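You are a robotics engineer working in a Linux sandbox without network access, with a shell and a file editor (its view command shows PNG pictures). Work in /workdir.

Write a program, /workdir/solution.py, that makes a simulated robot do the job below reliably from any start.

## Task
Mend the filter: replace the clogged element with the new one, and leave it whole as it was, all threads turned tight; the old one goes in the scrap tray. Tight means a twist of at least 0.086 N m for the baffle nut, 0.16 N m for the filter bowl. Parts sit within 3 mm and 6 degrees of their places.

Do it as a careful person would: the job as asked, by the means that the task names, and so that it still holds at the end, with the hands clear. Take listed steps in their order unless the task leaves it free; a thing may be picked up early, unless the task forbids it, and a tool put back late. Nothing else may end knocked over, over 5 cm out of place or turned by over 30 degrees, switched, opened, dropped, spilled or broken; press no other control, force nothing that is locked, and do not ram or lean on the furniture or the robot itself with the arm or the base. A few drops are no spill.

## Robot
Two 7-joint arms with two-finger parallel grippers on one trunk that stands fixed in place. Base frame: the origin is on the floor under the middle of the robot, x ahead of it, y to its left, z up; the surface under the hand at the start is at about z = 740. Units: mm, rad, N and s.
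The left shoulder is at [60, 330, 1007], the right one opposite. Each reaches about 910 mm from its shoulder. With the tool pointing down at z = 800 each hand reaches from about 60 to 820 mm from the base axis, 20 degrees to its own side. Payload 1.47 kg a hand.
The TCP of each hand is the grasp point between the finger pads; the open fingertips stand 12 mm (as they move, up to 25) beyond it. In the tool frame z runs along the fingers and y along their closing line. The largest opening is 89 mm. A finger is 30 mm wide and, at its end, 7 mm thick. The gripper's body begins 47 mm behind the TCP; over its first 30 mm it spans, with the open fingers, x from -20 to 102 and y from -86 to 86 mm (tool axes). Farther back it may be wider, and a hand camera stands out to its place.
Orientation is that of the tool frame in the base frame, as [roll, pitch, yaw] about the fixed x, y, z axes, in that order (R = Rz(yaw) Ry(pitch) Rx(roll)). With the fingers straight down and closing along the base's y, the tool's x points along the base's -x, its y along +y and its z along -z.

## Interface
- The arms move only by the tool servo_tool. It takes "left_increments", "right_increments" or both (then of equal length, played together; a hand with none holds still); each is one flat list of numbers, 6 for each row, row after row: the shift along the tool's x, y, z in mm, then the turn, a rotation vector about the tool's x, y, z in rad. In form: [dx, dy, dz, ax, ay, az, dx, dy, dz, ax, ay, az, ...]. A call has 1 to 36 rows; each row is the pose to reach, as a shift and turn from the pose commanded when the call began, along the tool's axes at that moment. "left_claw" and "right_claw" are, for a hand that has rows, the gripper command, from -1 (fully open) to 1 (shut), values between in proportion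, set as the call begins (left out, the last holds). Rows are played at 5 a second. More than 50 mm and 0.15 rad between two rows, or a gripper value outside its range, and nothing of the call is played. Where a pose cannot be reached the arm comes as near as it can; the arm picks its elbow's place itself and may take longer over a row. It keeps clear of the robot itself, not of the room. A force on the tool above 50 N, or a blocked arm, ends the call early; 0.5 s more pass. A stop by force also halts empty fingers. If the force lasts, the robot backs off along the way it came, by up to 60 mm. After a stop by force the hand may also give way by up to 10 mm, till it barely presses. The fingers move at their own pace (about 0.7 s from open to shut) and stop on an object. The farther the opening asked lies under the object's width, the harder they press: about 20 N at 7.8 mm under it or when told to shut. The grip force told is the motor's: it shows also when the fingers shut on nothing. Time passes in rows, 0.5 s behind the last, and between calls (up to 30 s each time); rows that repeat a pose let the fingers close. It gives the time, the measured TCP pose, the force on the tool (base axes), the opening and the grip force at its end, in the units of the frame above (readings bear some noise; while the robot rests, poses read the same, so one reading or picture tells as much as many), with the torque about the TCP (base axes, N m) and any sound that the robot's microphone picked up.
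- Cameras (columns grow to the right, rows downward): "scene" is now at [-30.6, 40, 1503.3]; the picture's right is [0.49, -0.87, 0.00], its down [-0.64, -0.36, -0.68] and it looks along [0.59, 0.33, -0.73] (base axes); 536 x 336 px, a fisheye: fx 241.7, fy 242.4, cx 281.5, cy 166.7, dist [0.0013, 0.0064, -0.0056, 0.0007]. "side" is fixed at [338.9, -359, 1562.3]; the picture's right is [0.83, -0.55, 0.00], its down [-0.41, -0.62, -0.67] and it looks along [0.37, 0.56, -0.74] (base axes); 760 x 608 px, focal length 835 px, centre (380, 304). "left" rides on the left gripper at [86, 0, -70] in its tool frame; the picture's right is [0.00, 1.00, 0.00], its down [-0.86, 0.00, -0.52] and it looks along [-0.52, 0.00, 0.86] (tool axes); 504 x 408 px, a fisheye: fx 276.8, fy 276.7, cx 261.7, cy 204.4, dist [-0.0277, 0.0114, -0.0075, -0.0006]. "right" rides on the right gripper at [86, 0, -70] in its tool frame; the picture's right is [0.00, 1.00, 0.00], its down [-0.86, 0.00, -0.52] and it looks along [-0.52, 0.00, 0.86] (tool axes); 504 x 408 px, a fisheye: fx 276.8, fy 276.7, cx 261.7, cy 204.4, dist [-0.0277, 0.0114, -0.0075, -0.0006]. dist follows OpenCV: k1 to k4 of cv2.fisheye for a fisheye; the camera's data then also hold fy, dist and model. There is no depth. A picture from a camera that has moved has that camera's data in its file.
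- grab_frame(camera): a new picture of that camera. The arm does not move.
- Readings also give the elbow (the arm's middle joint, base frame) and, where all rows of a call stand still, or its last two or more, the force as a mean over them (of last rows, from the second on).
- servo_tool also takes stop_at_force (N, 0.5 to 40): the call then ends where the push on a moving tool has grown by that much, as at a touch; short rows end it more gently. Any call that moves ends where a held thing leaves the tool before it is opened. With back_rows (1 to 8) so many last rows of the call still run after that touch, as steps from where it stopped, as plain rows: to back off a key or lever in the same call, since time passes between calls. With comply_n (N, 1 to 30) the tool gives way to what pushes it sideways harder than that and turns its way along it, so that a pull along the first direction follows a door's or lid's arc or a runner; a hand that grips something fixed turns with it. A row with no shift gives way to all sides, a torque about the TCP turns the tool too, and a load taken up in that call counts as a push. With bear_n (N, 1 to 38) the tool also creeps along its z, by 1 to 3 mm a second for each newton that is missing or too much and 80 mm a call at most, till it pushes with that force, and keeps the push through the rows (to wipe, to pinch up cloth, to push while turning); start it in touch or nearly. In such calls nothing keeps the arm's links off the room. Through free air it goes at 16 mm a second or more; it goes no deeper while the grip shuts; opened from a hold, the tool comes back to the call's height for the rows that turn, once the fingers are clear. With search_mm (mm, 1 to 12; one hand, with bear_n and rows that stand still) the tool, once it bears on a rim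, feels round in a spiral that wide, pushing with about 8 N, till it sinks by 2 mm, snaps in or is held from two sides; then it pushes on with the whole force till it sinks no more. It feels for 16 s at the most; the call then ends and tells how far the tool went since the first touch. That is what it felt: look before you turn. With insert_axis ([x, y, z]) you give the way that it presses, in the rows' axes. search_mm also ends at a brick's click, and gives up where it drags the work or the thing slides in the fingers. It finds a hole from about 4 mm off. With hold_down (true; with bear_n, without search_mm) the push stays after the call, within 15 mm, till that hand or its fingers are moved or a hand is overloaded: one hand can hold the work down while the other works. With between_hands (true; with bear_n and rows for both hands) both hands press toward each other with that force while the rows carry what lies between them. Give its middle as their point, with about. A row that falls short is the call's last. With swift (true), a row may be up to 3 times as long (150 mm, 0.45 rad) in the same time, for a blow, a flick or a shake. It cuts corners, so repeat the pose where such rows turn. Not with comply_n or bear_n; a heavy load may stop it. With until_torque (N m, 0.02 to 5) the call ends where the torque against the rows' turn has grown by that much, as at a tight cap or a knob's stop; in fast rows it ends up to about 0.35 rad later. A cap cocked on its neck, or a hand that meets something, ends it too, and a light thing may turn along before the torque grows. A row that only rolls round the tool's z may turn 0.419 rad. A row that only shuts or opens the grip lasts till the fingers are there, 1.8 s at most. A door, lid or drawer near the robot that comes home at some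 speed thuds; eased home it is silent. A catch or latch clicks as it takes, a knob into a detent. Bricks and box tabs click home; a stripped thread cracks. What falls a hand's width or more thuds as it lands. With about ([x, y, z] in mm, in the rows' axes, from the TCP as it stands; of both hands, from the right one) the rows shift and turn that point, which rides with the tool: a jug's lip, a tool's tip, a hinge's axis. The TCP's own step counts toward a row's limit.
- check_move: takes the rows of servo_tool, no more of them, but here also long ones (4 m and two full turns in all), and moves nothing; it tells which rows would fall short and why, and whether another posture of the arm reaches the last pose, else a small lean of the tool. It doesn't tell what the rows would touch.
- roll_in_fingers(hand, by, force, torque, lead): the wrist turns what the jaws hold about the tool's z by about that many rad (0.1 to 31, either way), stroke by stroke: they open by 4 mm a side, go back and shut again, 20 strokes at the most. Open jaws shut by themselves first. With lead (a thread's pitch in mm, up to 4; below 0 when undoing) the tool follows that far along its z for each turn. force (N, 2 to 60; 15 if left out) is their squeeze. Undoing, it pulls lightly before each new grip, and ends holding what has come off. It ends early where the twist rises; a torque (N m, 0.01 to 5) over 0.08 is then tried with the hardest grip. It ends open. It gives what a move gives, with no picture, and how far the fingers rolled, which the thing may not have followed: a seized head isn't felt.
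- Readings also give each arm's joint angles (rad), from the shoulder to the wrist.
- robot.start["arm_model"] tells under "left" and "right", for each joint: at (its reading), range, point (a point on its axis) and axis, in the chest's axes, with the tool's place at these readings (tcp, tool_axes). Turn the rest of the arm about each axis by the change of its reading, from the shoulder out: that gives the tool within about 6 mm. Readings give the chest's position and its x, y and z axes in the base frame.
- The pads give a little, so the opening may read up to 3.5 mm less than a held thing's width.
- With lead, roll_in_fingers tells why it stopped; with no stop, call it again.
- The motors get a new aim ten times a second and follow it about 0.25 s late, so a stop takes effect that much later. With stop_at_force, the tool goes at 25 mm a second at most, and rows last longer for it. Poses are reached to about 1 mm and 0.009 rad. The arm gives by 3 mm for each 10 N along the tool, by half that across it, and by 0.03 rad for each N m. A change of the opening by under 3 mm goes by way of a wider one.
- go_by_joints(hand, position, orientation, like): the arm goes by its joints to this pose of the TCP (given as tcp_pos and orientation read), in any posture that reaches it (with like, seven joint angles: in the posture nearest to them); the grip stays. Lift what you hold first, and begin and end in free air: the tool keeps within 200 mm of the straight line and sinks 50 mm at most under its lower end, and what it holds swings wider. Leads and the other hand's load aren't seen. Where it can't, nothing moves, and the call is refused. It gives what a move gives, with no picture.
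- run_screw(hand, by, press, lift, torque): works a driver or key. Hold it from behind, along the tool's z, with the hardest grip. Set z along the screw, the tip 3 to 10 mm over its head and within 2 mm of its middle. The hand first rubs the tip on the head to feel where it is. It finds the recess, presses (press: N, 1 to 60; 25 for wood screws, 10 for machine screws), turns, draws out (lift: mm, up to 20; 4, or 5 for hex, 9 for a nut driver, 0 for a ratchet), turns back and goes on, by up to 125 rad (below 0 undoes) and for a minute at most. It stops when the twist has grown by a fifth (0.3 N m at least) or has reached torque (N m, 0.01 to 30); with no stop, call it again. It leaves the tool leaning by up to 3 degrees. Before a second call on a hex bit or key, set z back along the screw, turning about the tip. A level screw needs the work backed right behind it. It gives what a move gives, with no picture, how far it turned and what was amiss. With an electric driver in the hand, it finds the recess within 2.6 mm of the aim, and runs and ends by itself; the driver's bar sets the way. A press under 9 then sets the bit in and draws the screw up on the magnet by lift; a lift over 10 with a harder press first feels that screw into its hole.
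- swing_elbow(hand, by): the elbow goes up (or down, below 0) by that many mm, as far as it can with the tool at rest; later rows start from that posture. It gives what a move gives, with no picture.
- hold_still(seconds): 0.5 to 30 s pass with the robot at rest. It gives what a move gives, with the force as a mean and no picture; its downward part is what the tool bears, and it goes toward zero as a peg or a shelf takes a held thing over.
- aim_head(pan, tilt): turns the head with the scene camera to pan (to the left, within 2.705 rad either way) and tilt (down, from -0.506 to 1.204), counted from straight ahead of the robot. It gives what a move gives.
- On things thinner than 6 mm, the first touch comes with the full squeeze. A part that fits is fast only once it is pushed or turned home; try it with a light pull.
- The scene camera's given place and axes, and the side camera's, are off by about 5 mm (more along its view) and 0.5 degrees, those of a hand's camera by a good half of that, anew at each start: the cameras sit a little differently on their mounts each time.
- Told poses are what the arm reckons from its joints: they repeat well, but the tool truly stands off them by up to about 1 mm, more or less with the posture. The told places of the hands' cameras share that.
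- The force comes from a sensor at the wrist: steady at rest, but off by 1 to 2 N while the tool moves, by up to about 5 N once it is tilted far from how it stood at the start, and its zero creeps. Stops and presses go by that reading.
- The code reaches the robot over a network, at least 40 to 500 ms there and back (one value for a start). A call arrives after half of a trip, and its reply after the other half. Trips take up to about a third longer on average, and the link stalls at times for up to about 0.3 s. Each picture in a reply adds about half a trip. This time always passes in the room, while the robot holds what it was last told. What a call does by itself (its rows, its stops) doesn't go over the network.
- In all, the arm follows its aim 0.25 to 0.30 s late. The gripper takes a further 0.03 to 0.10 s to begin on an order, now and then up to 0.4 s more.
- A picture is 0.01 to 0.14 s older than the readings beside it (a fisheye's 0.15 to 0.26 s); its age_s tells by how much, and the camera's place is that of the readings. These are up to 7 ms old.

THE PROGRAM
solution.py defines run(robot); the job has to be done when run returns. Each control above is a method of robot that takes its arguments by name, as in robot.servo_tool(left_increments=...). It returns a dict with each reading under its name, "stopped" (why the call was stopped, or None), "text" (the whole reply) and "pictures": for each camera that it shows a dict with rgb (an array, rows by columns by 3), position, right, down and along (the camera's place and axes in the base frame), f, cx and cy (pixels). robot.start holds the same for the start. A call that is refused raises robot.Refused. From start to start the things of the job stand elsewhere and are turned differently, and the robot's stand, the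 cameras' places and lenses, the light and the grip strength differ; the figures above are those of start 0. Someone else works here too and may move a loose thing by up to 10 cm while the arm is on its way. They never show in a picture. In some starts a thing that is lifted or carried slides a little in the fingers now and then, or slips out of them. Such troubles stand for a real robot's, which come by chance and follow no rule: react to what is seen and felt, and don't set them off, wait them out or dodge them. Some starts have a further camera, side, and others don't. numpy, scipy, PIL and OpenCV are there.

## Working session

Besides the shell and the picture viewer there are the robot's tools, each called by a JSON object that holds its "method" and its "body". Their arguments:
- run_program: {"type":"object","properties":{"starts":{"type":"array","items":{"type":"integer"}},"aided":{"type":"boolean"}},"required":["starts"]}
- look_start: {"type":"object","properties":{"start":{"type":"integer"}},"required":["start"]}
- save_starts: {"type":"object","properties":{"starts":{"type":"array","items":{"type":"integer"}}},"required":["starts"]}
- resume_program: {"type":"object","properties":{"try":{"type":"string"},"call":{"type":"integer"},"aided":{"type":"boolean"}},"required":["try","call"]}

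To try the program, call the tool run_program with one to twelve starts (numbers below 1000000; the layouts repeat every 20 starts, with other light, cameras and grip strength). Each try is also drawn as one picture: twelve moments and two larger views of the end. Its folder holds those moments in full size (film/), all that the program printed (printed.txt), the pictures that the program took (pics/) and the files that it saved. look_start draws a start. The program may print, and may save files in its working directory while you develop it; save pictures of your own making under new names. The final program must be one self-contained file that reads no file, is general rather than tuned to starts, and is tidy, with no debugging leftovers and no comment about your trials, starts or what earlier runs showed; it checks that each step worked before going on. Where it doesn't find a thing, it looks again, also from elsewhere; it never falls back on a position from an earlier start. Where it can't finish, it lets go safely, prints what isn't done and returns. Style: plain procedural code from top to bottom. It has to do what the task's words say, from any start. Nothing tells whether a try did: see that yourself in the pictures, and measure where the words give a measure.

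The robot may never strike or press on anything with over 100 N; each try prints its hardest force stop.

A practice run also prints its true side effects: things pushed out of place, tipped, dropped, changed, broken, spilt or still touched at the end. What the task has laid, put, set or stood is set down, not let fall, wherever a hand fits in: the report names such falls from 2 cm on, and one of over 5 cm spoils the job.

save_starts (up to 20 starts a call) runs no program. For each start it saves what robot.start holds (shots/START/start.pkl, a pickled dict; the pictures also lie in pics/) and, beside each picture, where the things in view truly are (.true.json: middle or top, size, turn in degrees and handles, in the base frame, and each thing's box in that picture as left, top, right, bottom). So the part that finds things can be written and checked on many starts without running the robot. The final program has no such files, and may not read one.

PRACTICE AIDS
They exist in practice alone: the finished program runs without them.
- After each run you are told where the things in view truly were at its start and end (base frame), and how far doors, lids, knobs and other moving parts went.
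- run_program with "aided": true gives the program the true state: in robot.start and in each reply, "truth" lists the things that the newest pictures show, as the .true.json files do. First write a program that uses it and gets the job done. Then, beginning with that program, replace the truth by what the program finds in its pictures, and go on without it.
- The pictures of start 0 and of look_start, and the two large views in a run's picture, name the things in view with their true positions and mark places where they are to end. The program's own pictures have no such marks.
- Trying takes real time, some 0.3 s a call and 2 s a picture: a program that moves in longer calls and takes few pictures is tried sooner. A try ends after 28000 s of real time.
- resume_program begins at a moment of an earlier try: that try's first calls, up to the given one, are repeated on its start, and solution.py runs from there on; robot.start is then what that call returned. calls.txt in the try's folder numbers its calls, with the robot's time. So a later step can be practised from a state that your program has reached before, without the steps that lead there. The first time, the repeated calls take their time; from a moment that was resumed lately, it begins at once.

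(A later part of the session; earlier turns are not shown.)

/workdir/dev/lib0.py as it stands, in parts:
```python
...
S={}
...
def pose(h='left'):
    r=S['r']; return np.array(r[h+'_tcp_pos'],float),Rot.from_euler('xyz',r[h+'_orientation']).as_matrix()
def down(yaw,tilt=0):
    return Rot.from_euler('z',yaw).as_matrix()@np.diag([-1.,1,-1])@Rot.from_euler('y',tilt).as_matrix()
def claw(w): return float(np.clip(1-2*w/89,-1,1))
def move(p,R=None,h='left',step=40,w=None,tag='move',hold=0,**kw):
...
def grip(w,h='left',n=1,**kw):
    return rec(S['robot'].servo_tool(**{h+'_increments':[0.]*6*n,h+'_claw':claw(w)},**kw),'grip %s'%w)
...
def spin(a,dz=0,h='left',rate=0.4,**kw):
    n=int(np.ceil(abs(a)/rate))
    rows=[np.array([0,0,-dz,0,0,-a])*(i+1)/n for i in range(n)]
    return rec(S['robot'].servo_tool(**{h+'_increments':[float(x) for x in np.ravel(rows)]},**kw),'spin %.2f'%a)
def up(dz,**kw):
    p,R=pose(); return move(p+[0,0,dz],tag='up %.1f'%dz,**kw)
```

```bash
cd /workdir; cat > dev/e5.py <<'E'
T={}
_rec=rec
def rec(r,tag=''):
    _rec(r,tag)
    note(r)
    if S.get('held') in T:
        t=T[S['held']]; p,R=pose(); print('        inhand',np.round(R.T@(np.array(t['centre'])-p)),t['yaw'],t['tilt'])
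    return r
def note(r):
    for t in r.get('truth',[]):
        if 'centre' in t: T[t['name']]=t
def look(c='left',tag=''):
    r=S['robot'].grab_frame(camera=c); note(r)
    S.setdefault('log',[]).append(dict(tag=tag,pic=r['pictures'][c],pose=pose(),w=S['r']['left_width'],truth=dict(T)))
    print('   T',tag,[(n[:7],[int(x) for x in t['centre']],t['tilt']) for n,t in T.items() if n.split()[-1] in ('bowl','nut','element') or n=='scrap tray'])
def xy(n): return np.array(T[n]['centre'][:2],float)
def turn_to(y):
    p,R=pose(); cur=np.arctan2(-R[1,0],-R[0,0]); cur+=2*np.pi*np.round((S['r']['left_joint angles'][6]+2.7-cur)/(2*np.pi))
    if abs(y-cur)>.3: spin(y-cur)
def go(p,y,**kw):
    turn_to(y); return move(p,down(y),**kw)
def stroke(a,dz,w,wait,**kw):
    n=int(np.ceil(abs(a)/.41))
    rows=[np.zeros(6)]*wait+[np.array([0,0,-dz,0,0,-a])*(i+1)/n for i in range(n)]
    return rec(S['robot'].servo_tool(left_increments=[float(x) for x in np.ravel(rows)],left_claw=claw(w),**kw),'stroke %.2f'%a)
Y0,Y1=0.6,4.7
def undo(c,z,pitch,w,name,extra):
    go([*c,900],Y0,w=w+20); move([*c,z+25],down(Y0)); look(tag='pre '+name); move([*c,z],down(Y0),step=5,stop_at_force=5); S['held']=name
    for i in range(14):
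        grip(0)
        spin(Y1-Y0,dz=pitch*(Y1-Y0)/6.283); z+=pitch*(Y1-Y0)/6.283
        r=up(6,step=1,stop_at_force=3)
        if not r['stopped']: break
        move([*c,z],down(Y1)); stroke(Y0-Y1,0,w+16,3); move([*c,z],down(Y0))
    look(tag='held '+name)
    move([*c,z+extra],down(Y1),step=6); look(tag='held '+name)
def put(q,z,y,name):
    zz=pose()[0][2]
    go([*q,zz],y); move([*q,z+10],down(y)); up(-25,step=1.5,stop_at_force=2); S['held']=None
    grip(S['r']['left_width']+22); up(60); look(tag='put '+name); move([*q,900],down(y))
def pick(name,z,w,y,zup):
    for k in range(3):
        q=xy(name); go([*q,900],y,w=w+25); look(tag='over '+name)
        if np.linalg.norm(xy(name)-q)>2: print('MOVED1',name); continue
        move([*q,z+(65 if w>40 else 45)],down(y)); look(tag='near '+name)
        if np.linalg.norm(xy(name)-q)>2: print('MOVED2',name); move([*q,900]); continue
        break
    move([*q,z],down(y),step=5,stop_at_force=4); grip(0); S['held']=name; look(tag='held '+name)
    move([*q,zup],down(y),step=20)
def screw(c,z,pitch,w,name,tq):
    zz=pose()[0][2]
    go([*c,zz],Y1); move([*c,zz-3],down(Y1)); look(tag='held '+name)
    if S['r']['left_width']<10: print('LOST',name); raise Stop
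    move([*c,z],down(Y1),step=3,stop_at_force=2)
    rec(S['robot'].servo_tool(left_increments=[0.]*30,bear_n=3),'bear')
    z=pose()[0][2]
    for i in range(14):
        r=spin(Y0-Y1,dz=-pitch*(Y1-Y0)/6.283,until_torque=0.06); z-=pitch*(Y1-Y0)/6.283
        if r['stopped']:
            for k in range(12):
                r=spin(-0.06,rate=0.03)
                if r['left_moment'][2]>tq: break
            if r['left_moment'][2]>tq: break
        grip(w+16); go([*c,z],Y1); grip(0)
    S['held']=None; grip(w+20); move([*c,905]); look(tag='done '+name)
class Stop(Exception): pass
def run(robot):
    try: job(robot)
    except Stop:
        p,R=pose(); go([p[0],p[1],1000],Y0,w=89); look(tag='lost'); robot.hold_still(seconds=5); look(tag='lost')
    finally: pickle.dump(S['log'],open('log.pkl','wb'))
def job(robot):
    S['robot']=robot; rec(robot.start)
    c=xy('filter bowl')
    move([330,-330,1080],h='right')
    go([c[0]-20,c[1]+200,1020],0.2); look(tag='survey')
    go([*c,1000],0.2); look(tag='survey')
    go([*c,1000],2.7); look(tag='survey')
    print('CARD',T.get('leaflet'))
    for y in (Y1,3.3,2.0,Y0): go([*c,900],y); look(tag='cal')
    obst=[(xy(n),r) for n,r in [('filter bowl',80),('new element',15),('scrap tray',78)]]+[(c+[-70,160],62)]
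    spots=[]
    for k in range(2):
        cand=[c+[a,b] for a in range(-160,0,10) for b in range(-20,330,10)]
        cand=[q for q in cand if all(np.linalg.norm(q-o)>r+75 for o,r in obst)]
        q=min(cand,key=lambda q:np.linalg.norm(q-c)); spots.append(q); obst.append((q,60))
    def lost(n):
        if S['r']['left_width']<10: print('LOST',n); raise Stop
    undo(c,835,3,51,'filter bowl',65); lost('bowl'); put(spots[1],791,1.57,'filter bowl')
    undo(c,848.5,1,23,'baffle nut',35); lost('nut'); put(spots[0],770.5,1.57,'baffle nut')
    go([*c,900],1.57,w=45); move([*c,850]); look(tag='pre old'); move([*c,824],down(1.57),step=4,stop_at_force=4); grip(0); S['held']='clogged element'
    up(65,step=6); look(tag='held old'); lost('old')
    q=xy('scrap tray'); go([*q,889],0.3); look(tag='tray')
    if np.linalg.norm(xy('scrap tray')-q)>2: print('MOVED tray')
    put(xy('scrap tray'),784,0.3,'clogged element')
    e=xy('new element')-c
    y=1.57 if e[1]<50 or abs(e[0])>60 else 0.3
    pick('new element',780,25,y,885); go([*c,885],y); move([*c,880],down(y)); look(tag='held new'); lost('new')
    move([*c,820],down(y),step=3,stop_at_force=2); rec(robot.servo_tool(left_increments=[0.]*30,bear_n=3),'bear'); S['held']=None
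    grip(45); move([*c,870]); look(tag='seated'); move([*c,900])
    pick('baffle nut',770.5,23,1.57,878); screw(c,848,1,23,'baffle nut',.14)
    pick('filter bowl',791,51,1.57,905); screw(c,835,3,51,'filter bowl',.25)
    print('DONE')
E
cat dev/lib0.py dev/e5.py > solution.py
```

```text
(no output)
```

{"method": "run_program", "body": {"starts": [1,3,6,7], "aided": true}}

```text
start 1: the program ran to its end; ended at 487 s after 287 calls; force stops 0; side effects: none; picture: runs/006_start1/film.png
truly, at the start (base frame, mm): new element middle [465.0, 55.0, 757.0], turned 52.0 degrees; baffle nut middle [548.0, -10.0, 827.0], turned -90.0 degrees; filter bowl middle [548.0, -10.0, 828.0], turned -90.0 degrees; clogged element middle [548.0, -10.0, 801.0], turned -90.0 degrees; scrap tray top [639.0, 139.0, 744.0], turned -62.0 degrees; spares tray middle [478.0, 150.0, 746.0], turned -90.0 degrees; ejector plate middle [393.0, -223.0, 772.0], turned -90.0 degrees; core plate middle [508.0, -213.0, 749.0], turned -90.0 degrees
truly, at the end (base frame, mm): new element middle [547.0, -10.0, 801.0], turned 51.0 degrees; baffle nut middle [548.0, -10.0, 827.0], turned -52.0 degrees; filter bowl middle [548.0, -10.0, 828.0], turned 136.0 degrees; clogged element middle [638.0, 138.0, 761.0], turned -147.0 degrees; scrap tray top [639.0, 139.0, 744.0], turned -62.0 degrees; scrap tray middle [639.0, 139.0, 755.0], turned -62.0 degrees; spares tray middle [478.0, 150.0, 746.0], turned -90.0 degrees; core plate middle [508.0, -213.0, 749.0], turned -90.0 degrees; cavity plate middle [623.0, -213.0, 751.0], turned -90.0 degrees; ejector plate middle [393.0, -223.0, 772.0], turned -90.0 degrees; leaflet middle [903.0, 89.0, 873.0], turned -85.0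 degrees; spacer block middle [393.0, -623.0, 757.0], turned -90.0 degrees
7] F [0.1, 0.2, 0.2] M [-0.02, 0.01, 0.01] w 66.8 g 0.1 j7 2.299 stop 
        inhand [0. 0. 7.] 49.0 0
grip 0 t 466.8 p [548.6, -10.4, 838.1] o [-3.142, 0.002, 1.559] F [2.9, -1.2, 0.4] M [0.0, -0.02, 0.0] w 50.0 g 26.8 j7 2.3 stop 
        inhand [ 0. -1.  7.] 49.0 0
spin -4.10 t 471.7 p [549.1, -9.4, 836.0] o [-3.138, 0.005, -2.547] F [2.0, 2.5, 0.3] M [-0.17, -0.2, 0.02] w 50.0 g 26.3 j7 -1.473 stop 
        inhand [1. 0. 7.] 173.0 0
grip 67 t 472.9 p [547.8, -10.6, 835.9] o [3.138, -0.001, -2.546] F [0.3, -0.5, 0.7] M [0.09, 0.03, 0.0] w 67.2 g 0.1 j7 -1.477 stop 
        inhand [-1.  0.  7.] 173.0 0
spin 4.10 t 475.9 p [548.1, -10.3, 836.6] o [-3.135, -0.005, 1.564] F [-0.1, -0.3, 0.5] M [0.05, -0.04, 0.0] w 67.2 g 0.0 j7 2.306 stop 
        inhand [ 0. -0.  8.] 173.0 0
move t 476.9 p [548.1, -9.5, 835.0] o [3.141, 0.005, 1.553] F [0.3, -0.2, 0.3] M [0.04, 0.02, -0.01] w 67.2 g 0.1 j7 2.292 stop 
        inhand [-0. -0.  6.] 173.0 0
grip 0 t 478.6 p [548.6, -9.9, 835.4] o [3.14, 0.005, 1.551] F [2.9, -0.6, 1.9] M [-0.02, 0.1, 0.01] w 50.8 g 26.7 j7 2.292 stop 
        inhand [-0. -1.  6.] 173.0 0
spin -4.10 t 479.8 p [548.6, -9.8, 835.1] o [3.14, 0.003, 1.056] F [1.9, -0.1, 0.7] M [-0.03, 0.03, -0.12] w 50.8 g 26.4 j7 1.822 stop stopped in row 3 (left hand): the torque grew by the amount asked; the
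        inhand [-0. -0.  7.] 149.0 0
spin -0.06 t 481.0 p [548.6, -9.8, 835.1] o [3.14, 0.004, 1.007] F [0.5, -0.3, 0.8] M [0.03, 0.02, 0.17] w 50.8 g 27.4 j7 1.777 stop 
        inhand [-0. -0.  7.] 146.0 0
spin -0.06 t 482.1 p [548.6, -9.9, 835.0] o [3.14, 0.004, 0.948] F [0.7, 0.1, 0.8] M [-0.02, 0.09, 0.2] w 50.8 g 27.2 j7 1.723 stop 
        inhand [-0. -0.  7.] 143.0 0
spin -0.06 t 483.3 p [548.6, -9.9, 835.0] o [3.141, 0.004, 0.89] F [0.0, -0.5, 0.7] M [0.07, 0.01, 0.24] w 50.8 g 27.1 j7 1.67 stop 
        inhand [-0. -0.  7.] 139.0 0
spin -0.06 t 484.4 p [548.5, -9.9, 835.0] o [-3.141, 0.004, 0.829] F [0.0, 0.0, 0.9] M [-0.01, 0.01, 0.28] w 50.8 g 27.3 j7 1.613 stop 
        inhand [-0. -0.  7.] 136.0 0
grip 71 t 485.9 p [548.5, -9.9, 834.9] o [-3.142, 0.004, 0.82] F [0.5, 0.1, 0.7] M [-0.01, 0.07, 0.01] w 70.8 g 0.0 j7 1.604 stop 
move t 487.1 p [546.9, -9.8, 904.6] o [-3.142, 0.004, 0.82] F [-0.3, -0.1, 0.2] M [0.04, -0.05, 0.0] w 70.8 g 0.0 j7 1.573 stop 
   T done filter bowl [('new ele', [547, -10, 801], 0), ('baffle ', [548, -10, 827], 0), ('filter ', [548, -10, 828], 0), ('clogged', [638, 138, 761], 0), ('scrap t', [639, 139, 755], 0)]
DONE

start 3: the program ran to its end; ended at 455 s after 272 calls; force stops 0; side effects: none; picture: runs/006_start3/film.png
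truly, at the start (base frame, mm): new element middle [446.0, -36.0, 757.0], turned -135.0 degrees; baffle nut middle [548.0, -10.0, 827.0], turned -90.0 degrees; filter bowl middle [548.0, -10.0, 828.0], turned -90.0 degrees; clogged element middle [548.0, -10.0, 801.0], turned -90.0 degrees; scrap tray top [609.0, 180.0, 744.0], turned -82.0 degrees; spares tray middle [478.0, 150.0, 746.0], turned -90.0 degrees; ejector plate middle [393.0, -223.0, 772.0], turned -90.0 degrees; scrap tray middle [609.0, 180.0, 755.0], turned -82.0 degrees; core plate middle [508.0, -213.0, 749.0], turned -90.0 degrees
truly, at the end (base frame, mm): new element middle [548.0, -11.0, 801.0], turned -135.0 degrees; baffle nut middle [548.0, -10.0, 827.0], turned -178.0 degrees; filter bowl middle [548.0, -10.0, 828.0], turned 131.0 degrees; clogged element middle [611.0, 179.0, 761.0], turned -163.0 degrees; scrap tray top [609.0, 180.0, 744.0], turned -82.0 degrees; spares tray middle [478.0, 150.0, 746.0], turned -90.0 degrees; scrap tray middle [609.0, 180.0, 755.0], turned -82.0 degrees; core plate middle [508.0, -213.0, 749.0], turned -90.0 degrees; cavity plate middle [623.0, -213.0, 751.0], turned -90.0 degrees; leaflet middle [805.0, 94.0, 873.0], turned -90.0 degrees; ejector plate middle [393.0, -223.0, 772.0], turned -90.0 degrees; spacer block middle [393.0, -623.0, 757.0], turned -90.0 degrees
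 -0.11, -0.02] w 49.7 g 27.9 j7 2.302 stop 
        inhand [ 1. -1.  7.] -106.0 0
spin -4.10 t 434.4 p [550.6, -7.1, 837.5] o [3.142, 0.009, -2.541] F [3.9, 5.2, 1.7] M [0.16, -0.17, 0.01] w 49.7 g 28.1 j7 -1.459 stop 
        inhand [ 4. -1.  7.] 20.0 0
grip 67 t 435.9 p [550.5, -7.1, 837.5] o [-3.141, 0.009, -2.546] F [-0.2, -0.1, 0.4] M [0.01, -0.02, 0.0] w 66.5 g 0.1 j7 -1.464 stop 
        inhand [ 4. -1.  7.] 19.0 0
spin 4.10 t 438.9 p [546.7, -11.5, 837.0] o [3.14, 0.002, 1.564] F [0.5, 0.1, 0.6] M [-0.01, 0.06, 0.0] w 66.5 g 0.1 j7 2.309 stop 
        inhand [2. 1. 7.] 19.0 0
move t 439.7 p [548.7, -9.3, 836.9] o [-3.135, 0.003, 1.55] F [-0.1, 0.0, 0.7] M [0.0, -0.02, -0.01] w 66.5 g 0.1 j7 2.286 stop 
        inhand [-1. -1.  7.] 19.0 0
grip 0 t 441.4 p [548.5, -9.5, 836.9] o [-3.135, 0.001, 1.55] F [-0.4, 0.3, 2.4] M [0.04, 0.05, -0.01] w 50.4 g 27.5 j7 2.286 stop 
        inhand [-1. -0.  7.] 19.0 0
spin -4.10 t 446.2 p [549.1, -7.8, 835.4] o [-3.138, 0.005, -2.492] F [0.8, 0.5, 0.4] M [-0.06, 0.03, 0.0] w 50.4 g 28.1 j7 -1.417 stop stopped in row 11 (left hand): the torque grew by the amount asked; th
        inhand [ 2. -1.  7.] 148.0 0
spin -0.06 t 447.3 p [549.1, -7.9, 835.4] o [-3.138, 0.005, -2.544] F [0.3, -0.2, 0.4] M [0.02, 0.04, 0.16] w 50.4 g 27.3 j7 -1.466 stop 
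        inhand [ 2. -1.  7.] 145.0 0
spin -0.06 t 448.4 p [549.2, -7.9, 835.3] o [-3.138, 0.003, -2.604] F [0.8, -0.2, 0.4] M [-0.02, 0.13, 0.2] w 50.4 g 28.3 j7 -1.522 stop 
        inhand [ 2. -1.  7.] 141.0 0
spin -0.06 t 449.5 p [549.2, -8.0, 835.3] o [-3.138, 0.003, -2.66] F [0.5, -0.2, 0.6] M [-0.02, 0.06, 0.22] w 50.4 g 27.7 j7 -1.578 stop 
        inhand [ 2. -1.  7.] 138.0 0
spin -0.06 t 450.6 p [549.2, -8.0, 835.3] o [-3.138, 0.003, -2.723] F [0.5, -0.4, 0.6] M [0.05, 0.04, 0.25] w 50.4 g 27.9 j7 -1.637 stop 
        inhand [ 2. -1.  7.] 135.0 0
spin -0.06 t 451.7 p [549.2, -8.1, 835.2] o [-3.138, 0.003, -2.784] F [-0.1, 0.3, 0.0] M [-0.05, 0.0, 0.28] w 50.4 g 27.5 j7 -1.695 stop 
        inhand [ 2. -1.  7.] 131.0 0
grip 71 t 453.0 p [549.2, -8.1, 835.2] o [-3.138, 0.004, -2.793] F [0.3, 0.1, 0.3] M [-0.01, 0.04, 0.0] w 71.3 g 0.0 j7 -1.703 stop 
move t 454.1 p [548.3, -10.2, 905.2] o [-3.136, 0.004, -2.793] F [0.7, 0.2, 0.0] M [-0.02, 0.1, -0.01] w 71.3 g 0.0 j7 -1.74 stop 
   T done filter bowl [('new ele', [548, -11, 801], 0), ('baffle ', [548, -10, 827], 0), ('filter ', [548, -10, 828], 0), ('clogged', [611, 179, 761], 0), ('scrap t', [609, 180, 755], 0)]
DONE

start 6: the program ran to its end; ended at 484 s after 281 calls; force stops 0; side effects: pressed on tool board with the arm or base; picture: runs/006_start6/film.png
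truly, at the start (base frame, mm): new element middle [398.0, 52.0, 757.0], turned -177.0 degrees; baffle nut middle [498.0, 40.0, 827.0], turned -90.0 degrees; filter bowl middle [498.0, 40.0, 828.0], turned -90.0 degrees; clogged element middle [498.0, 40.0, 801.0], turned -90.0 degrees; scrap tray top [585.0, 210.0, 744.0], turned -103.0 degrees; spares tray middle [428.0, 200.0, 746.0], turned -90.0 degrees; core plate middle [458.0, -163.0, 749.0], turned -90.0 degrees; cavity plate middle [573.0, -163.0, 751.0], turned -90.0 degrees; ejector plate middle [343.0, -173.0, 772.0], turned -90.0 degrees; scrap tray middle [585.0, 210.0, 755.0], turned -103.0 degrees
truly, at the end (base frame, mm): new element middle [498.0, 40.0, 801.0], turned -176.0 degrees; baffle nut middle [498.0, 40.0, 827.0], turned -135.0 degrees; filter bowl middle [498.0, 40.0, 828.0], turned 124.0 degrees; clogged element middle [586.0, 210.0, 761.0], turned -163.0 degrees; scrap tray top [585.0, 210.0, 744.0], turned -103.0 degrees; spares tray middle [428.0, 200.0, 746.0], turned -90.0 degrees; scrap tray middle [585.0, 210.0, 755.0], turned -103.0 degrees; core plate middle [458.0, -163.0, 749.0], turned -90.0 degrees; cavity plate middle [573.0, -163.0, 751.0], turned -90.0 degrees; ejector plate middle [343.0, -173.0, 772.0], turned -90.0 degrees; spacer block middle [343.0, -573.0, 757.0], turned -90.0 degrees; leaflet middle [828.0, 285.0, 873.0], turned -74.0 degrees
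dest press of base, trunk or arm so far: 86 N', 'stops so far: 12']
        inhand [-1.  0. 14.] 10.0 0
spin -4.10 t 474.9 p [498.1, 40.5, 842.5] o [-3.14, 0.002, -2.444] F [1.6, 0.8, 0.0] M [-0.07, 0.06, -0.08] w 50.0 g 26.1 j7 -1.293 stop stopped in row 11 (left hand): the torque grew by the amount asked; th
      ['hardest press of base, trunk or arm so far: 86 N', 'stops so far: 12']
        inhand [ 0. -0. 14.] 141.0 0
spin -0.06 t 476.1 p [498.2, 40.5, 842.5] o [-3.14, 0.002, -2.498] F [0.4, 0.2, -0.1] M [-0.02, 0.04, 0.12] w 50.0 g 25.5 j7 -1.344 stop 
      ['hardest press of base, trunk or arm so far: 86 N', 'stops so far: 12']
        inhand [ 0. -0. 14.] 138.0 0
spin -0.06 t 477.2 p [498.2, 40.5, 842.4] o [-3.14, 0.002, -2.557] F [-0.1, -0.2, 0.1] M [0.01, 0.02, 0.14] w 50.0 g 26.0 j7 -1.4 stop 
      ['hardest press of base, trunk or arm so far: 86 N', 'stops so far: 12']
        inhand [ 0. -0. 14.] 134.0 0
spin -0.06 t 478.4 p [498.2, 40.5, 842.4] o [-3.14, 0.002, -2.616] F [0.1, -0.5, 0.1] M [0.01, 0.04, 0.2] w 50.0 g 25.7 j7 -1.456 stop 
      ['hardest press of base, trunk or arm so far: 86 N', 'stops so far: 12']
        inhand [ 0. -0. 14.] 131.0 0
spin -0.06 t 479.5 p [498.1, 40.4, 842.4] o [-3.142, 0.003, -2.674] F [1.1, 2.1, 0.0] M [-0.11, 0.11, 0.23] w 50.0 g 25.9 j7 -1.51 stop 
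      ['the left forearm leant on something, up to 21 N', 'hardest press of base, trunk or arm so far: 86 N', 'stops so far: 12']
        inhand [ 0. -0. 14.] 127.0 0
spin -0.06 t 480.7 p [498.0, 40.4, 842.4] o [3.14, 0.011, -2.73] F [1.1, 2.4, 0.0] M [-0.15, 0.1, 0.28] w 50.0 g 25.9 j7 -1.559 stop 
      ['the left forearm leant on something, up to 30 N', 'hardest press of base, trunk or arm so far: 86 N', 'stops so far: 12']
        inhand [ 0. -0. 14.] 124.0 0
grip 71 t 481.9 p [498.1, 39.2, 843.7] o [3.14, 0.005, -2.74] F [0.1, 0.1, 0.2] M [-0.01, 0.03, 0.01] w 71.3 g 0.1 j7 -1.571 stop 
      ['the left forearm leant on something, up to 31 N', 'hardest press of base, trunk or arm so far: 86 N', 'stops so far: 12']
move t 483.2 p [498.1, 41.0, 903.9] o [3.14, 0.002, -2.74] F [0.4, -0.2, 0.0] M [0.03, 0.08, 0.01] w 71.3 g 0.1 j7 -1.616 stop 
      ['the left forearm leant on something, up to 16 N', 'hardest press of base, trunk or arm so far: 86 N', 'stops so far: 12']
   T done filter bowl [('new ele', [498, 40, 801], 0), ('baffle ', [498, 40, 827], 0), ('filter ', [498, 40, 828], 0), ('clogged', [586, 210, 761], 0), ('scrap t', [585, 210, 755], 0)]
DONE

start 7: the program ran to its end; ended at 120 s after 72 calls; force stops 1, the hardest at 58 N; side effects: none; picture: runs/006_start7/film.png
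truly, at the start (base frame, mm): new element middle [376.0, 22.0, 757.0], turned 68.0 degrees; baffle nut middle [498.0, -10.0, 827.0], turned -90.0 degrees; filter bowl middle [498.0, -10.0, 828.0], turned -90.0 degrees; clogged element middle [498.0, -10.0, 801.0], turned -90.0 degrees; scrap tray top [594.0, 158.0, 744.0], turned -120.0 degrees; ejector plate middle [343.0, -223.0, 772.0], turned -90.0 degrees; core plate middle [458.0, -213.0, 749.0], turned -90.0 degrees; spares tray middle [428.0, 150.0, 746.0], turned -90.0 degrees; cavity plate middle [573.0, -213.0, 751.0], turned -90.0 degrees; scrap tray middle [594.0, 158.0, 755.0], turned -120.0 degrees
truly, at the end (base frame, mm): new element middle [376.0, 22.0, 757.0], turned 68.0 degrees; baffle nut middle [498.0, -10.0, 827.0], turned -92.0 degrees; filter bowl middle [797.0, -84.0, 766.0], turned -97.0 degrees; clogged element middle [498.0, -10.0, 801.0], turned -90.0 degrees; scrap tray top [594.0, 158.0, 744.0], turned -120.0 degrees; spares tray middle [441.0, 132.0, 746.0], turned -85.0 degrees; scrap tray middle [594.0, 158.0, 755.0], turned -120.0 degrees; core plate middle [458.0, -213.0, 749.0], turned -90.0 degrees; cavity plate middle [573.0, -213.0, 751.0], turned -90.0 degrees; ejector plate middle [343.0, -223.0, 772.0], turned -90.0 degrees; leaflet middle [812.0, 220.0, 873.0], turned -88.0 degrees; spacer block middle [343.0, -623.0, 757.0], turned -90.0 degrees
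l changed by as much
      ['hardest press of base, trunk or arm so far: 46 N', 'stops so far: 4, the hardest at 58 N']
grip 0 t 101.1 p [503.7, -8.1, 910.3] o [3.126, -0.003, -2.538] F [0.0, -0.6, 5.7] M [0.0, -0.03, -0.01] w 0.0 g 20.5 j7 -2.047 stop 
      ['hardest press of base, trunk or arm so far: 46 N', 'stops so far: 4, the hardest at 58 N']
        inhand [ 6.  0. 83.] -92.0 0
spin 4.10 t 104.1 p [503.4, -7.8, 911.0] o [-3.133, -0.01, 1.56] F [0.0, 0.2, 6.7] M [-0.08, -0.02, -0.02] w 0.0 g 20.1 j7 1.738 stop 
      ['hardest press of base, trunk or arm so far: 46 N', 'stops so far: 4, the hardest at 58 N']
        inhand [-3. -5. 84.] -92.0 0
up 6.0 t 106.2 p [502.3, -7.0, 913.3] o [-3.129, -0.016, 1.564] F [0.0, -0.1, -0.5] M [0.02, -0.01, -0.02] w 0.0 g 20.7 j7 1.747 stop 
      ['heard: thud', 'hardest press of base, trunk or arm so far: 46 N', 'stops so far: 4, the hardest at 58 N']
        inhand [-4. -3. 86.] -92.0 0
   T held baffle nut [('new ele', [376, 22, 757], 0), ('baffle ', [498, -10, 827], 0), ('filter ', [797, -88, 766], 92), ('clogged', [498, -10, 801], 0), ('scrap t', [594, 158, 755], 0)]
move t 108.5 p [498.5, -9.9, 883.5] o [3.142, 0.0, 1.557] F [-0.1, 0.0, -0.5] M [0.03, -0.04, -0.03] w 0.0 g 20.3 j7 1.709 stop 
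      ['hardest press of base, trunk or arm so far: 46 N', 'stops so far: 4, the hardest at 58 N']
        inhand [-0. -0. 57.] -92.0 0
   T held baffle nut [('new ele', [376, 22, 757], 0), ('baffle ', [498, -10, 827], 0), ('filter ', [797, -84, 766], 92), ('clogged', [498, -10, 801], 0), ('scrap t', [594, 158, 755], 0)]
LOST nut
spin -4.10 t 111.9 p [498.5, -10.4, 883.9] o [-3.141, 0.002, -2.55] F [-0.3, -0.1, -0.4] M [0.02, -0.05, -0.02] w 0.0 g 20.6 j7 -2.058 stop 
      ['hardest press of base, trunk or arm so far: 46 N', 'stops so far: 4, the hardest at 58 N']
        inhand [ 0.  1. 57.] -92.0 0
move t 113.5 p [498.7, -9.8, 1000.1] o [-3.138, -0.005, -2.531] F [-0.2, 0.2, -0.5] M [-0.02, -0.05, -0.01] w 88.4 g 0.1 j7 -1.986 stop 
      ['hardest press of base, trunk or arm so far: 46 N', 'stops so far: 4, the hardest at 58 N']
        inhand [ -0.   1. 173.] -92.0 0
   T lost [('new ele', [376, 22, 757], 0), ('baffle ', [498, -10, 827], 0), ('filter ', [797, -84, 766], 92), ('clogged', [498, -10, 801], 0), ('scrap t', [594, 158, 755], 0)]
   T lost [('new ele', [376, 22, 757], 0), ('baffle ', [498, -10, 827], 0), ('filter ', [797, -84, 766], 92), ('clogged', [498, -10, 801], 0), ('scrap t', [594, 158, 755], 0)]
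```

```bash
cd /workdir; ls runs; grep -E 'MOVED|LOST|DONE|CARD|Error|sound|heard' runs/00[6-9]*/printed.txt | cut -c1-250
```

```text
002_start0
003_start0
004_start0
005_start0
006_start1
006_start3
006_start6
006_start7
runs/006_start1/printed.txt:CARD {'name': 'leaflet', 'centre': [903.0, 89.0, 873.0], 'size': [420.0, 193.0, 265.0], 'yaw': -85.0, 'tilt': 0, 'foot_top_z': [740.0, 1005.0]}
runs/006_start1/printed.txt:DONE
runs/006_start3/printed.txt:CARD {'name': 'leaflet', 'centre': [805.0, 94.0, 873.0], 'size': [420.0, 193.0, 265.0], 'yaw': -90.0, 'tilt': 0, 'foot_top_z': [740.0, 1005.0]}
runs/006_start3/printed.txt:MOVED2 baffle nut
runs/006_start3/printed.txt:DONE
runs/006_start6/printed.txt:CARD {'name': 'leaflet', 'centre': [828.0, 285.0, 873.0], 'size': [420.0, 193.0, 265.0], 'yaw': -74.0, 'tilt': 0, 'foot_top_z': [740.0, 1005.0]}
runs/006_start6/printed.txt:DONE
runs/006_start7/printed.txt:CARD {'name': 'leaflet', 'centre': [812.0, 220.0, 873.0], 'size': [420.0, 193.0, 265.0], 'yaw': -88.0, 'tilt': 0, 'foot_top_z': [740.0, 1005.0]}
runs/006_start7/printed.txt:      ['heard: thud', 'hardest press of base, trunk or arm so far: 46 N', 'stops so far: 4, the hardest at 58 N']
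runs/006_start7/printed.txt:LOST nut
```

```bash
cd /workdir; echo S7; grep -v -E 'inhand|hardest press' runs/006_start7/printed.txt | sed -E "s/ o \[[^]]*\]//; s/\('new ele[^)]*\), //; s/, \('clogged.*//" | sed -n 24,62p | cut -c1-170; echo S6; grep -n -B1 -E 'leant|blocked' runs/006_start6/printed.txt | head -8 | cut -c1-220; grep -A3 -B6 MOVED runs/006_start3/printed.txt | cut -c1-150
```

```text
S7
move t 27.4 p [498.0, -10.4, 860.6] F [-0.2, 0.1, -0.1] M [-0.01, -0.04, -0.01] w 70.7 g 0.1 j7 -1.92 stop 
   T pre filter bowl [('baffle ', [498, -10, 827], 0), ('filter ', [498, -10, 828], 0)
move t 29.8 p [497.9, -9.6, 834.8] F [-0.1, 0.0, 0.1] M [0.01, -0.04, -0.01] w 70.7 g 0.1 j7 -1.923 stop 
grip 0 t 31.8 p [498.3, -10.0, 835.4] F [-0.7, 0.2, 2.5] M [0.06, -0.01, 0.0] w 50.7 g 25.6 j7 -1.923 stop 
spin 4.10 t 35.7 p [497.9, -10.4, 837.4] F [0.2, -2.3, 1.6] M [0.05, 0.02, 0.01] w 50.7 g 25.0 j7 1.864 stop 
up 6.0 t 37.3 p [497.9, -10.4, 837.4] F [0.2, -1.1, 0.1] M [-0.01, -0.01, -0.02] w 50.7 g 26.0 j7 1.864 stop stopped in row 4 (left hand): the force on the tool changed b
move t 38.3 p [497.9, -10.4, 837.4] F [2.5, -2.9, -1.2] M [-0.03, 0.21, -0.05] w 50.7 g 26.2 j7 1.871 stop 
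stroke -4.10 t 42.6 p [497.1, -9.6, 836.9] F [-0.4, 0.1, -0.3] M [-0.04, -0.06, 0.0] w 66.8 g 0.0 j7 -1.908 stop 
move t 43.6 p [498.8, -10.2, 836.5] F [-0.1, 0.4, -0.1] M [-0.05, -0.03, -0.01] w 66.8 g 0.2 j7 -1.904 stop 
grip 0 t 45.3 p [498.6, -9.9, 836.9] F [-0.3, 0.3, -0.3] M [-0.02, -0.04, -0.01] w 50.4 g 25.8 j7 -1.904 stop 
spin 4.10 t 48.3 p [498.0, -10.8, 838.8] F [-2.1, -1.9, -0.5] M [-0.05, -0.04, -0.04] w 50.4 g 25.5 j7 1.871 stop 
up 6.0 t 49.8 p [498.0, -10.8, 838.8] F [-1.5, -0.7, -0.3] M [-0.03, -0.06, 0.02] w 50.4 g 25.5 j7 1.873 stop stopped in row 4 (left hand): the force on the tool changed 
move t 50.8 p [498.0, -10.8, 838.8] F [-1.2, -3.0, -1.2] M [-0.2, -0.06, 0.02] w 50.4 g 25.4 j7 1.871 stop 
stroke -4.10 t 54.6 p [499.2, -9.7, 839.3] F [0.0, -0.2, -0.1] M [0.02, -0.04, -0.02] w 67.1 g 0.1 j7 -1.908 stop 
move t 55.7 p [497.2, -9.8, 839.2] F [-0.2, -0.1, -0.2] M [0.02, -0.05, -0.01] w 67.1 g 0.1 j7 -1.915 stop 
grip 0 t 57.9 p [497.6, -10.2, 839.5] F [0.7, -2.2, 1.4] M [0.02, -0.02, -0.01] w 49.7 g 26.1 j7 -1.915 stop 
spin 4.10 t 60.9 p [497.8, -9.8, 841.2] F [-1.2, -1.6, 0.4] M [0.13, -0.35, -0.04] w 49.7 g 26.2 j7 1.883 stop 
up 6.0 t 62.0 p [497.8, -9.8, 841.2] F [-0.4, -0.6, -0.1] M [0.01, -0.07, -0.02] w 49.7 g 26.3 j7 1.881 stop stopped in row 2 (left hand): the force on the tool changed b
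move t 62.9 p [497.8, -9.8, 841.2] F [0.2, -0.9, -0.1] M [0.26, 0.02, -0.02] w 49.7 g 25.5 j7 1.881 stop 
stroke -4.10 t 67.0 p [497.1, -10.5, 841.0] F [-0.2, 0.2, 0.0] M [-0.03, -0.04, -0.03] w 66.8 g 0.1 j7 -1.922 stop 
move t 68.0 p [498.6, -8.8, 840.9] F [-0.2, 0.1, -0.2] M [-0.01, -0.04, -0.02] w 66.8 g 0.0 j7 -1.92 stop 
grip 0 t 69.9 p [498.8, -9.7, 841.5] F [-0.8, 0.4, 2.7] M [-0.01, -0.02, -0.03] w 49.9 g 25.8 j7 -1.913 stop 
spin 4.10 t 73.0 p [498.0, -10.6, 843.2] F [-1.9, -2.7, -0.7] M [-0.12, 0.03, -0.01] w 49.9 g 25.8 j7 1.89 stop 
up 6.0 t 75.0 p [498.4, -8.9, 848.4] F [-0.2, -0.1, -0.6] M [0.02, -0.05, -0.03] w 49.9 g 25.7 j7 1.894 stop 
   T held filter bowl [('baffle ', [498, -10, 827], 0), ('filter ', [499, -8, 841], 0)
move t 78.2 p [498.2, -10.6, 908.1] F [-0.1, 0.0, -0.6] M [0.01, -0.03, -0.01] w 49.9 g 25.5 j7 1.95 stop 
   T held filter bowl [('baffle ', [498, -10, 827], 0), ('filter ', [498, -10, 900], 0)
spin -3.13 t 81.1 p [498.2, -10.5, 908.4] F [-0.4, -0.1, -0.4] M [0.02, -0.07, -0.01] w 49.9 g 25.9 j7 -0.998 stop 
move t 83.4 p [372.7, 203.1, 905.9] F [-0.3, 0.0, -0.6] M [0.0, -0.06, -0.02] w 49.9 g 25.5 j7 -0.993 stop stopped in row 8 (left hand): the arm was blocked; the commande
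      ['the left upper arm leant on something, up to 37 N', 'stops so far: 1']
move t 85.0 p [337.7, 260.9, 800.4] F [-0.2, -0.1, -0.6] M [0.02, -0.04, -0.01] w 49.9 g 25.9 j7 -1.094 stop 
      ['the left upper arm leant on something, up to 25 N', 'stops so far: 1']
up -25.0 t 87.5 p [338.2, 260.7, 791.6] F [0.1, 0.1, 0.1] M [0.0, -0.05, -0.01] w 49.9 g 25.9 j7 -1.105 stop stopped in row 9 (left hand): the force on the tool changed b
      ['stops so far: 1']
grip 71.9 t 88.9 p [338.2, 260.7, 791.6] F [-0.1, 0.0, -0.1] M [0.01, -0.02, -0.01] w 72.3 g 0.1 j7 -1.105 stop 
      ['stops so far: 1']
up 60.0 t 90.1 p [338.6, 260.3, 808.1] F [-0.2, 0.1, -0.3] M [-0.01, -0.05, -0.01] w 72.3 g 0.1 j7 -1.086 stop stopped in row 2 (left hand): the arm was blocked (forearm 
      ['the left forearm leant on something, up to 33 N', 'stops so far: 2']
   T put filter bowl [('baffle ', [498, -10, 827], 0), ('filter ', [338, 260, 784], 0)
S6
84-move t 88.8 p [337.3, 309.8, 899.8] o [-3.14, -0.002, -1.576] F [-0.3, -0.2, -0.1] M [0.02, -0.04, 0.01] w 72.4 g 0.1 j7 -1.159 stop 
85:spin -0.97 t 91.7 p [337.1, 313.2, 898.6] o [3.136, 0.004, -1.925] F [-0.1, 0.0, -0.1] M [-0.01, -0.02, 0.01] w 72.4 g 0.1 j7 -1.51 stop stopped in row 3 (left hand): the arm was blocked (forearm on somethin
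86:      ['the left forearm leant on something, up to 66 N', 'hardest press of base, trunk or arm so far: 66 N', 'stops so far: 1']
--
589-        inhand [-1. -0. 14.] 134.0 0
590:spin -4.10 t 432.2 p [497.5, 39.7, 846.5] o [-3.138, 0.005, -2.252] F [0.4, -1.2, -1.0] M [-0.12, 0.14, 0.03] w 50.4 g 25.3 j7 -1.094 stop stopped in row 11 (left hand): the arm was blocked (forearm on somethi
591:      ['the left forearm leant on something, up to 57 N', 'hardest press of base, trunk or arm so far: 66 N', 'stops so far: 2']
--
   T seated [('new ele', [548, -11, 801], 0), ('baffle ', [389, 41, 749], 0), ('filter ', [499, 290, 784], 0), ('clogged', [611, 179, 761], 0), ('scra
move t 266.0 p [548.8, -10.3, 900.4] o [-3.14, 0.0, -1.569] F [0.3, 0.1, 0.1] M [-0.02, 0.04, -0.01] w 45.3 g 0.0 j7 -0.923 stop 
move t 268.5 p [389.4, 41.1, 900.7] o [3.138, -0.002, -1.576] F [0.4, -0.1, 0.5] M [0.02, 0.07, 0.0] w 47.6 g 0.1 j7 -0.864 stop 
   T over baffle nut [('new ele', [548, -11, 801], 0), ('baffle ', [389, 41, 749], 0), ('filter ', [499, 290, 784], 0), ('clogged', [611, 179, 761], 0
move t 270.1 p [389.1, 41.3, 815.5] o [3.136, 0.0, -1.576] F [0.5, 0.0, 0.6] M [-0.01, 0.06, 0.0] w 47.6 g 0.0 j7 -0.829 stop 
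   T near baffle nut [('new ele', [548, -11, 801], 0), ('baffle ', [380, -12, 749], 0), ('filter ', [499, 290, 784], 0), ('clogged', [611, 179, 761], 
MOVED2 baffle nut
move t 271.7 p [388.3, 41.3, 900.5] o [3.138, -0.002, -1.574] F [0.6, -0.3, -0.1] M [0.04, 0.1, -0.01] w 47.6 g 0.2 j7 -0.862 stop 
move t 273.8 p [374.4, -52.2, 899.2] o [-3.138, 0.0, -1.571] F [0.4, -0.1, -0.1] M [0.01, 0.07, 0.0] w 47.6 g 0.0 j7 -0.646 stop 
   T over baffle nut [('new ele', [548, -11, 801], 0), ('baffle ', [374, -53, 749], 0), ('filter ', [499, 290, 784], 0), ('clogged', [611, 179, 761], 
```

View /workdir/runs/006_start6/film.png

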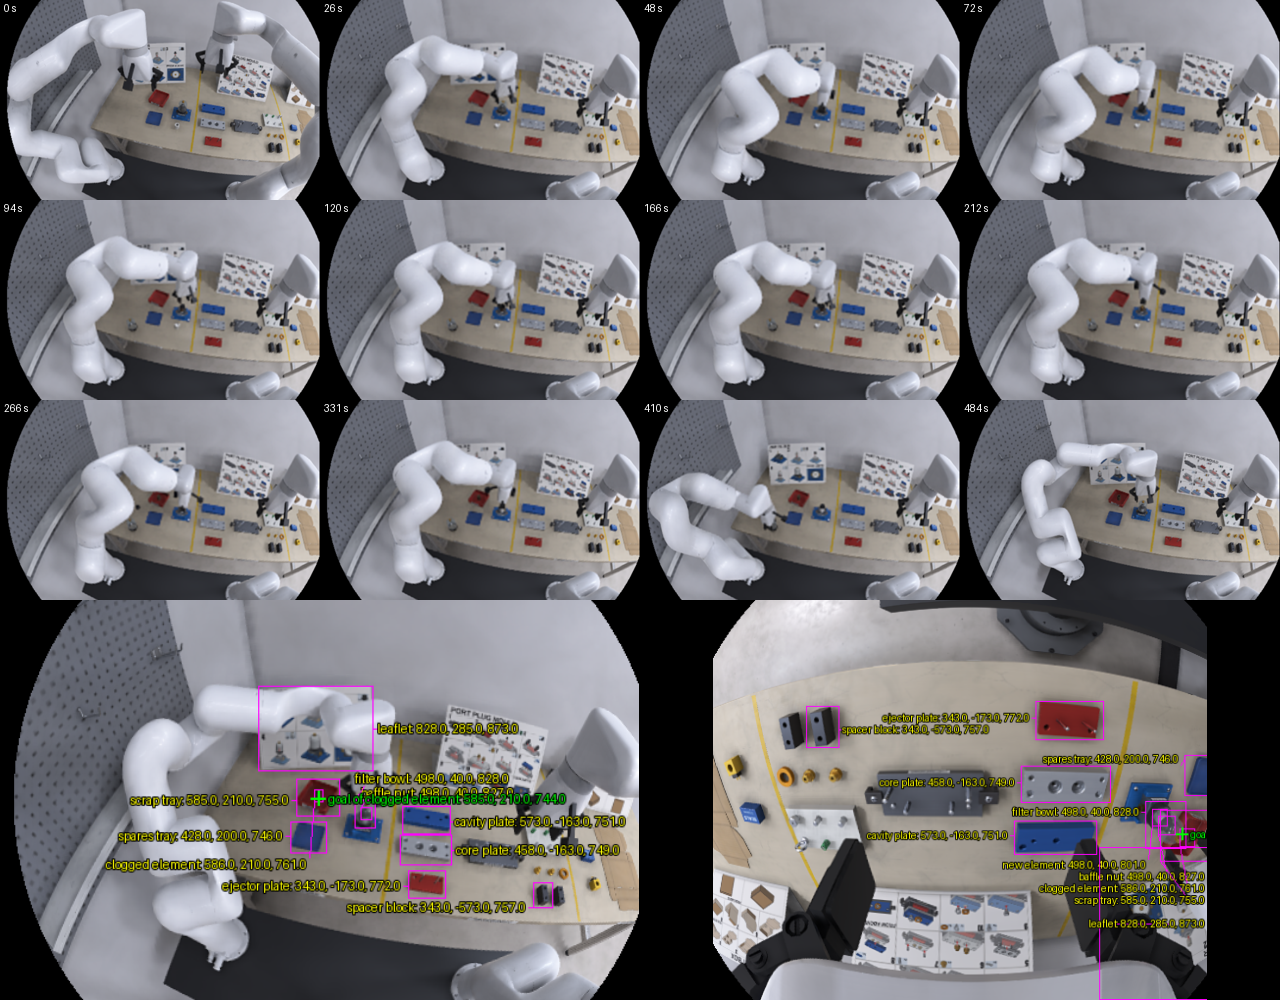

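```bash
cd /workdir; ls runs/006_start1; cat > dev/e6.py <<'E'
import sys
def rec(r,tag=''):
    S['r']=r
    print(tag,r['time'],r['left_tcp_pos'],'elb',r['left_elbow'],'q',r['left_joint angles'],(r['stopped'] or '')[:60],[l for l in r['text'].split('\n') if not l.startswith(('time','left','right','chest','head'))])
    return r
def run(robot):
    sys.stdout=open('log.txt','w')
    S['robot']=robot; rec(robot.start)
    move([330,-330,1080],h='right')
    move([448,90,950],down(0))
    rec(robot.swing_elbow(hand='left',by=100),'swing')
    for k in range(5): spin(1.0)
    for k in range(5): spin(-1.0)
    rec(robot.hold_still(seconds=3),'hold'); grip(89,n=15)
    rec(robot.swing_elbow(hand='left',by=100),'swing')
    spin(1.5)
    move([340,200,950]); move([340,200,850]); move([340,200,950]); spin(1.); spin(-1.);spin(-1.)
    rec(robot.swing_elbow(hand='left',by=100),'swing')
    rec(robot.swing_elbow(hand='left',by=100),'swing')
    move([550,0,950]); spin(4.); spin(-4.); spin(4.); spin(-4.)
    p,R=pose()
    rec(robot.go_by_joints(hand='left',position=list(p),orientation=S['r']['left_orientation'],like=[0.6,0.2,0,1.7,0,1.4,-2.1]),'gbj')
    d=R.T@np.array([300,0,0.])
    r=robot.check_move(left_increments=[*(d/3),0,0,0,*d,0,0,0]); print(r.keys(),r['text'])
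    r=robot.check_move(left_increments=[*(d/9),0,0,0]); print(r.keys(),r['text'])
    sys.stdout.close()
E
cat dev/lib0.py dev/e6.py > solution.py
```

```text
calls.txt
film
film.png
log.pkl
pics
printed.txt
solution.py
```

{"method": "run_program", "body": {"starts": [16], "aided": true}}

```text
start 16: the program ran to its end; ended at 52 s after 33 calls; force stops 0; side effects: none; picture: runs/007_start16/film.png
truly, at the start (base frame, mm): new element middle [388.0, 67.0, 757.0], turned -114.0 degrees; baffle nut middle [448.0, 90.0, 827.0], turned -90.0 degrees; filter bowl middle [448.0, 90.0, 828.0], turned -90.0 degrees; clogged element middle [448.0, 90.0, 801.0], turned -90.0 degrees; scrap tray top [521.0, 223.0, 744.0], turned -97.0 degrees; core plate middle [408.0, -113.0, 749.0], turned -90.0 degrees; ejector plate middle [293.0, -123.0, 772.0], turned -90.0 degrees; cavity plate middle [523.0, -113.0, 751.0], turned -90.0 degrees; spares tray middle [378.0, 250.0, 746.0], turned -90.0 degrees; scrap tray middle [521.0, 223.0, 755.0], turned -97.0 degrees
truly, at the end (base frame, mm): new element middle [388.0, 67.0, 757.0], turned -114.0 degrees; baffle nut middle [448.0, 90.0, 827.0], turned -90.0 degrees; filter bowl middle [448.0, 90.0, 828.0], turned -90.0 degrees; clogged element middle [448.0, 90.0, 801.0], turned -90.0 degrees; scrap tray top [521.0, 223.0, 744.0], turned -97.0 degrees; cavity plate middle [523.0, -113.0, 751.0], turned -90.0 degrees; core plate middle [408.0, -113.0, 749.0], turned -90.0 degrees; scrap tray middle [521.0, 223.0, 755.0], turned -97.0 degrees; leaflet middle [732.0, 247.0, 873.0], turned -94.0 degrees; ejector plate middle [293.0, -123.0, 772.0], turned -90.0 degrees; spares tray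 middle [378.0, 250.0, 746.0], turned -90.0 degrees; spacer block middle [293.0, -523.0, 757.0], turned -90.0 degrees; spacer block middle [293.0, -593.0, 757.0], turned -90.0 degrees; leaflet middle [787.0, -348.0, 873.0], turned -90.0 degrees
```

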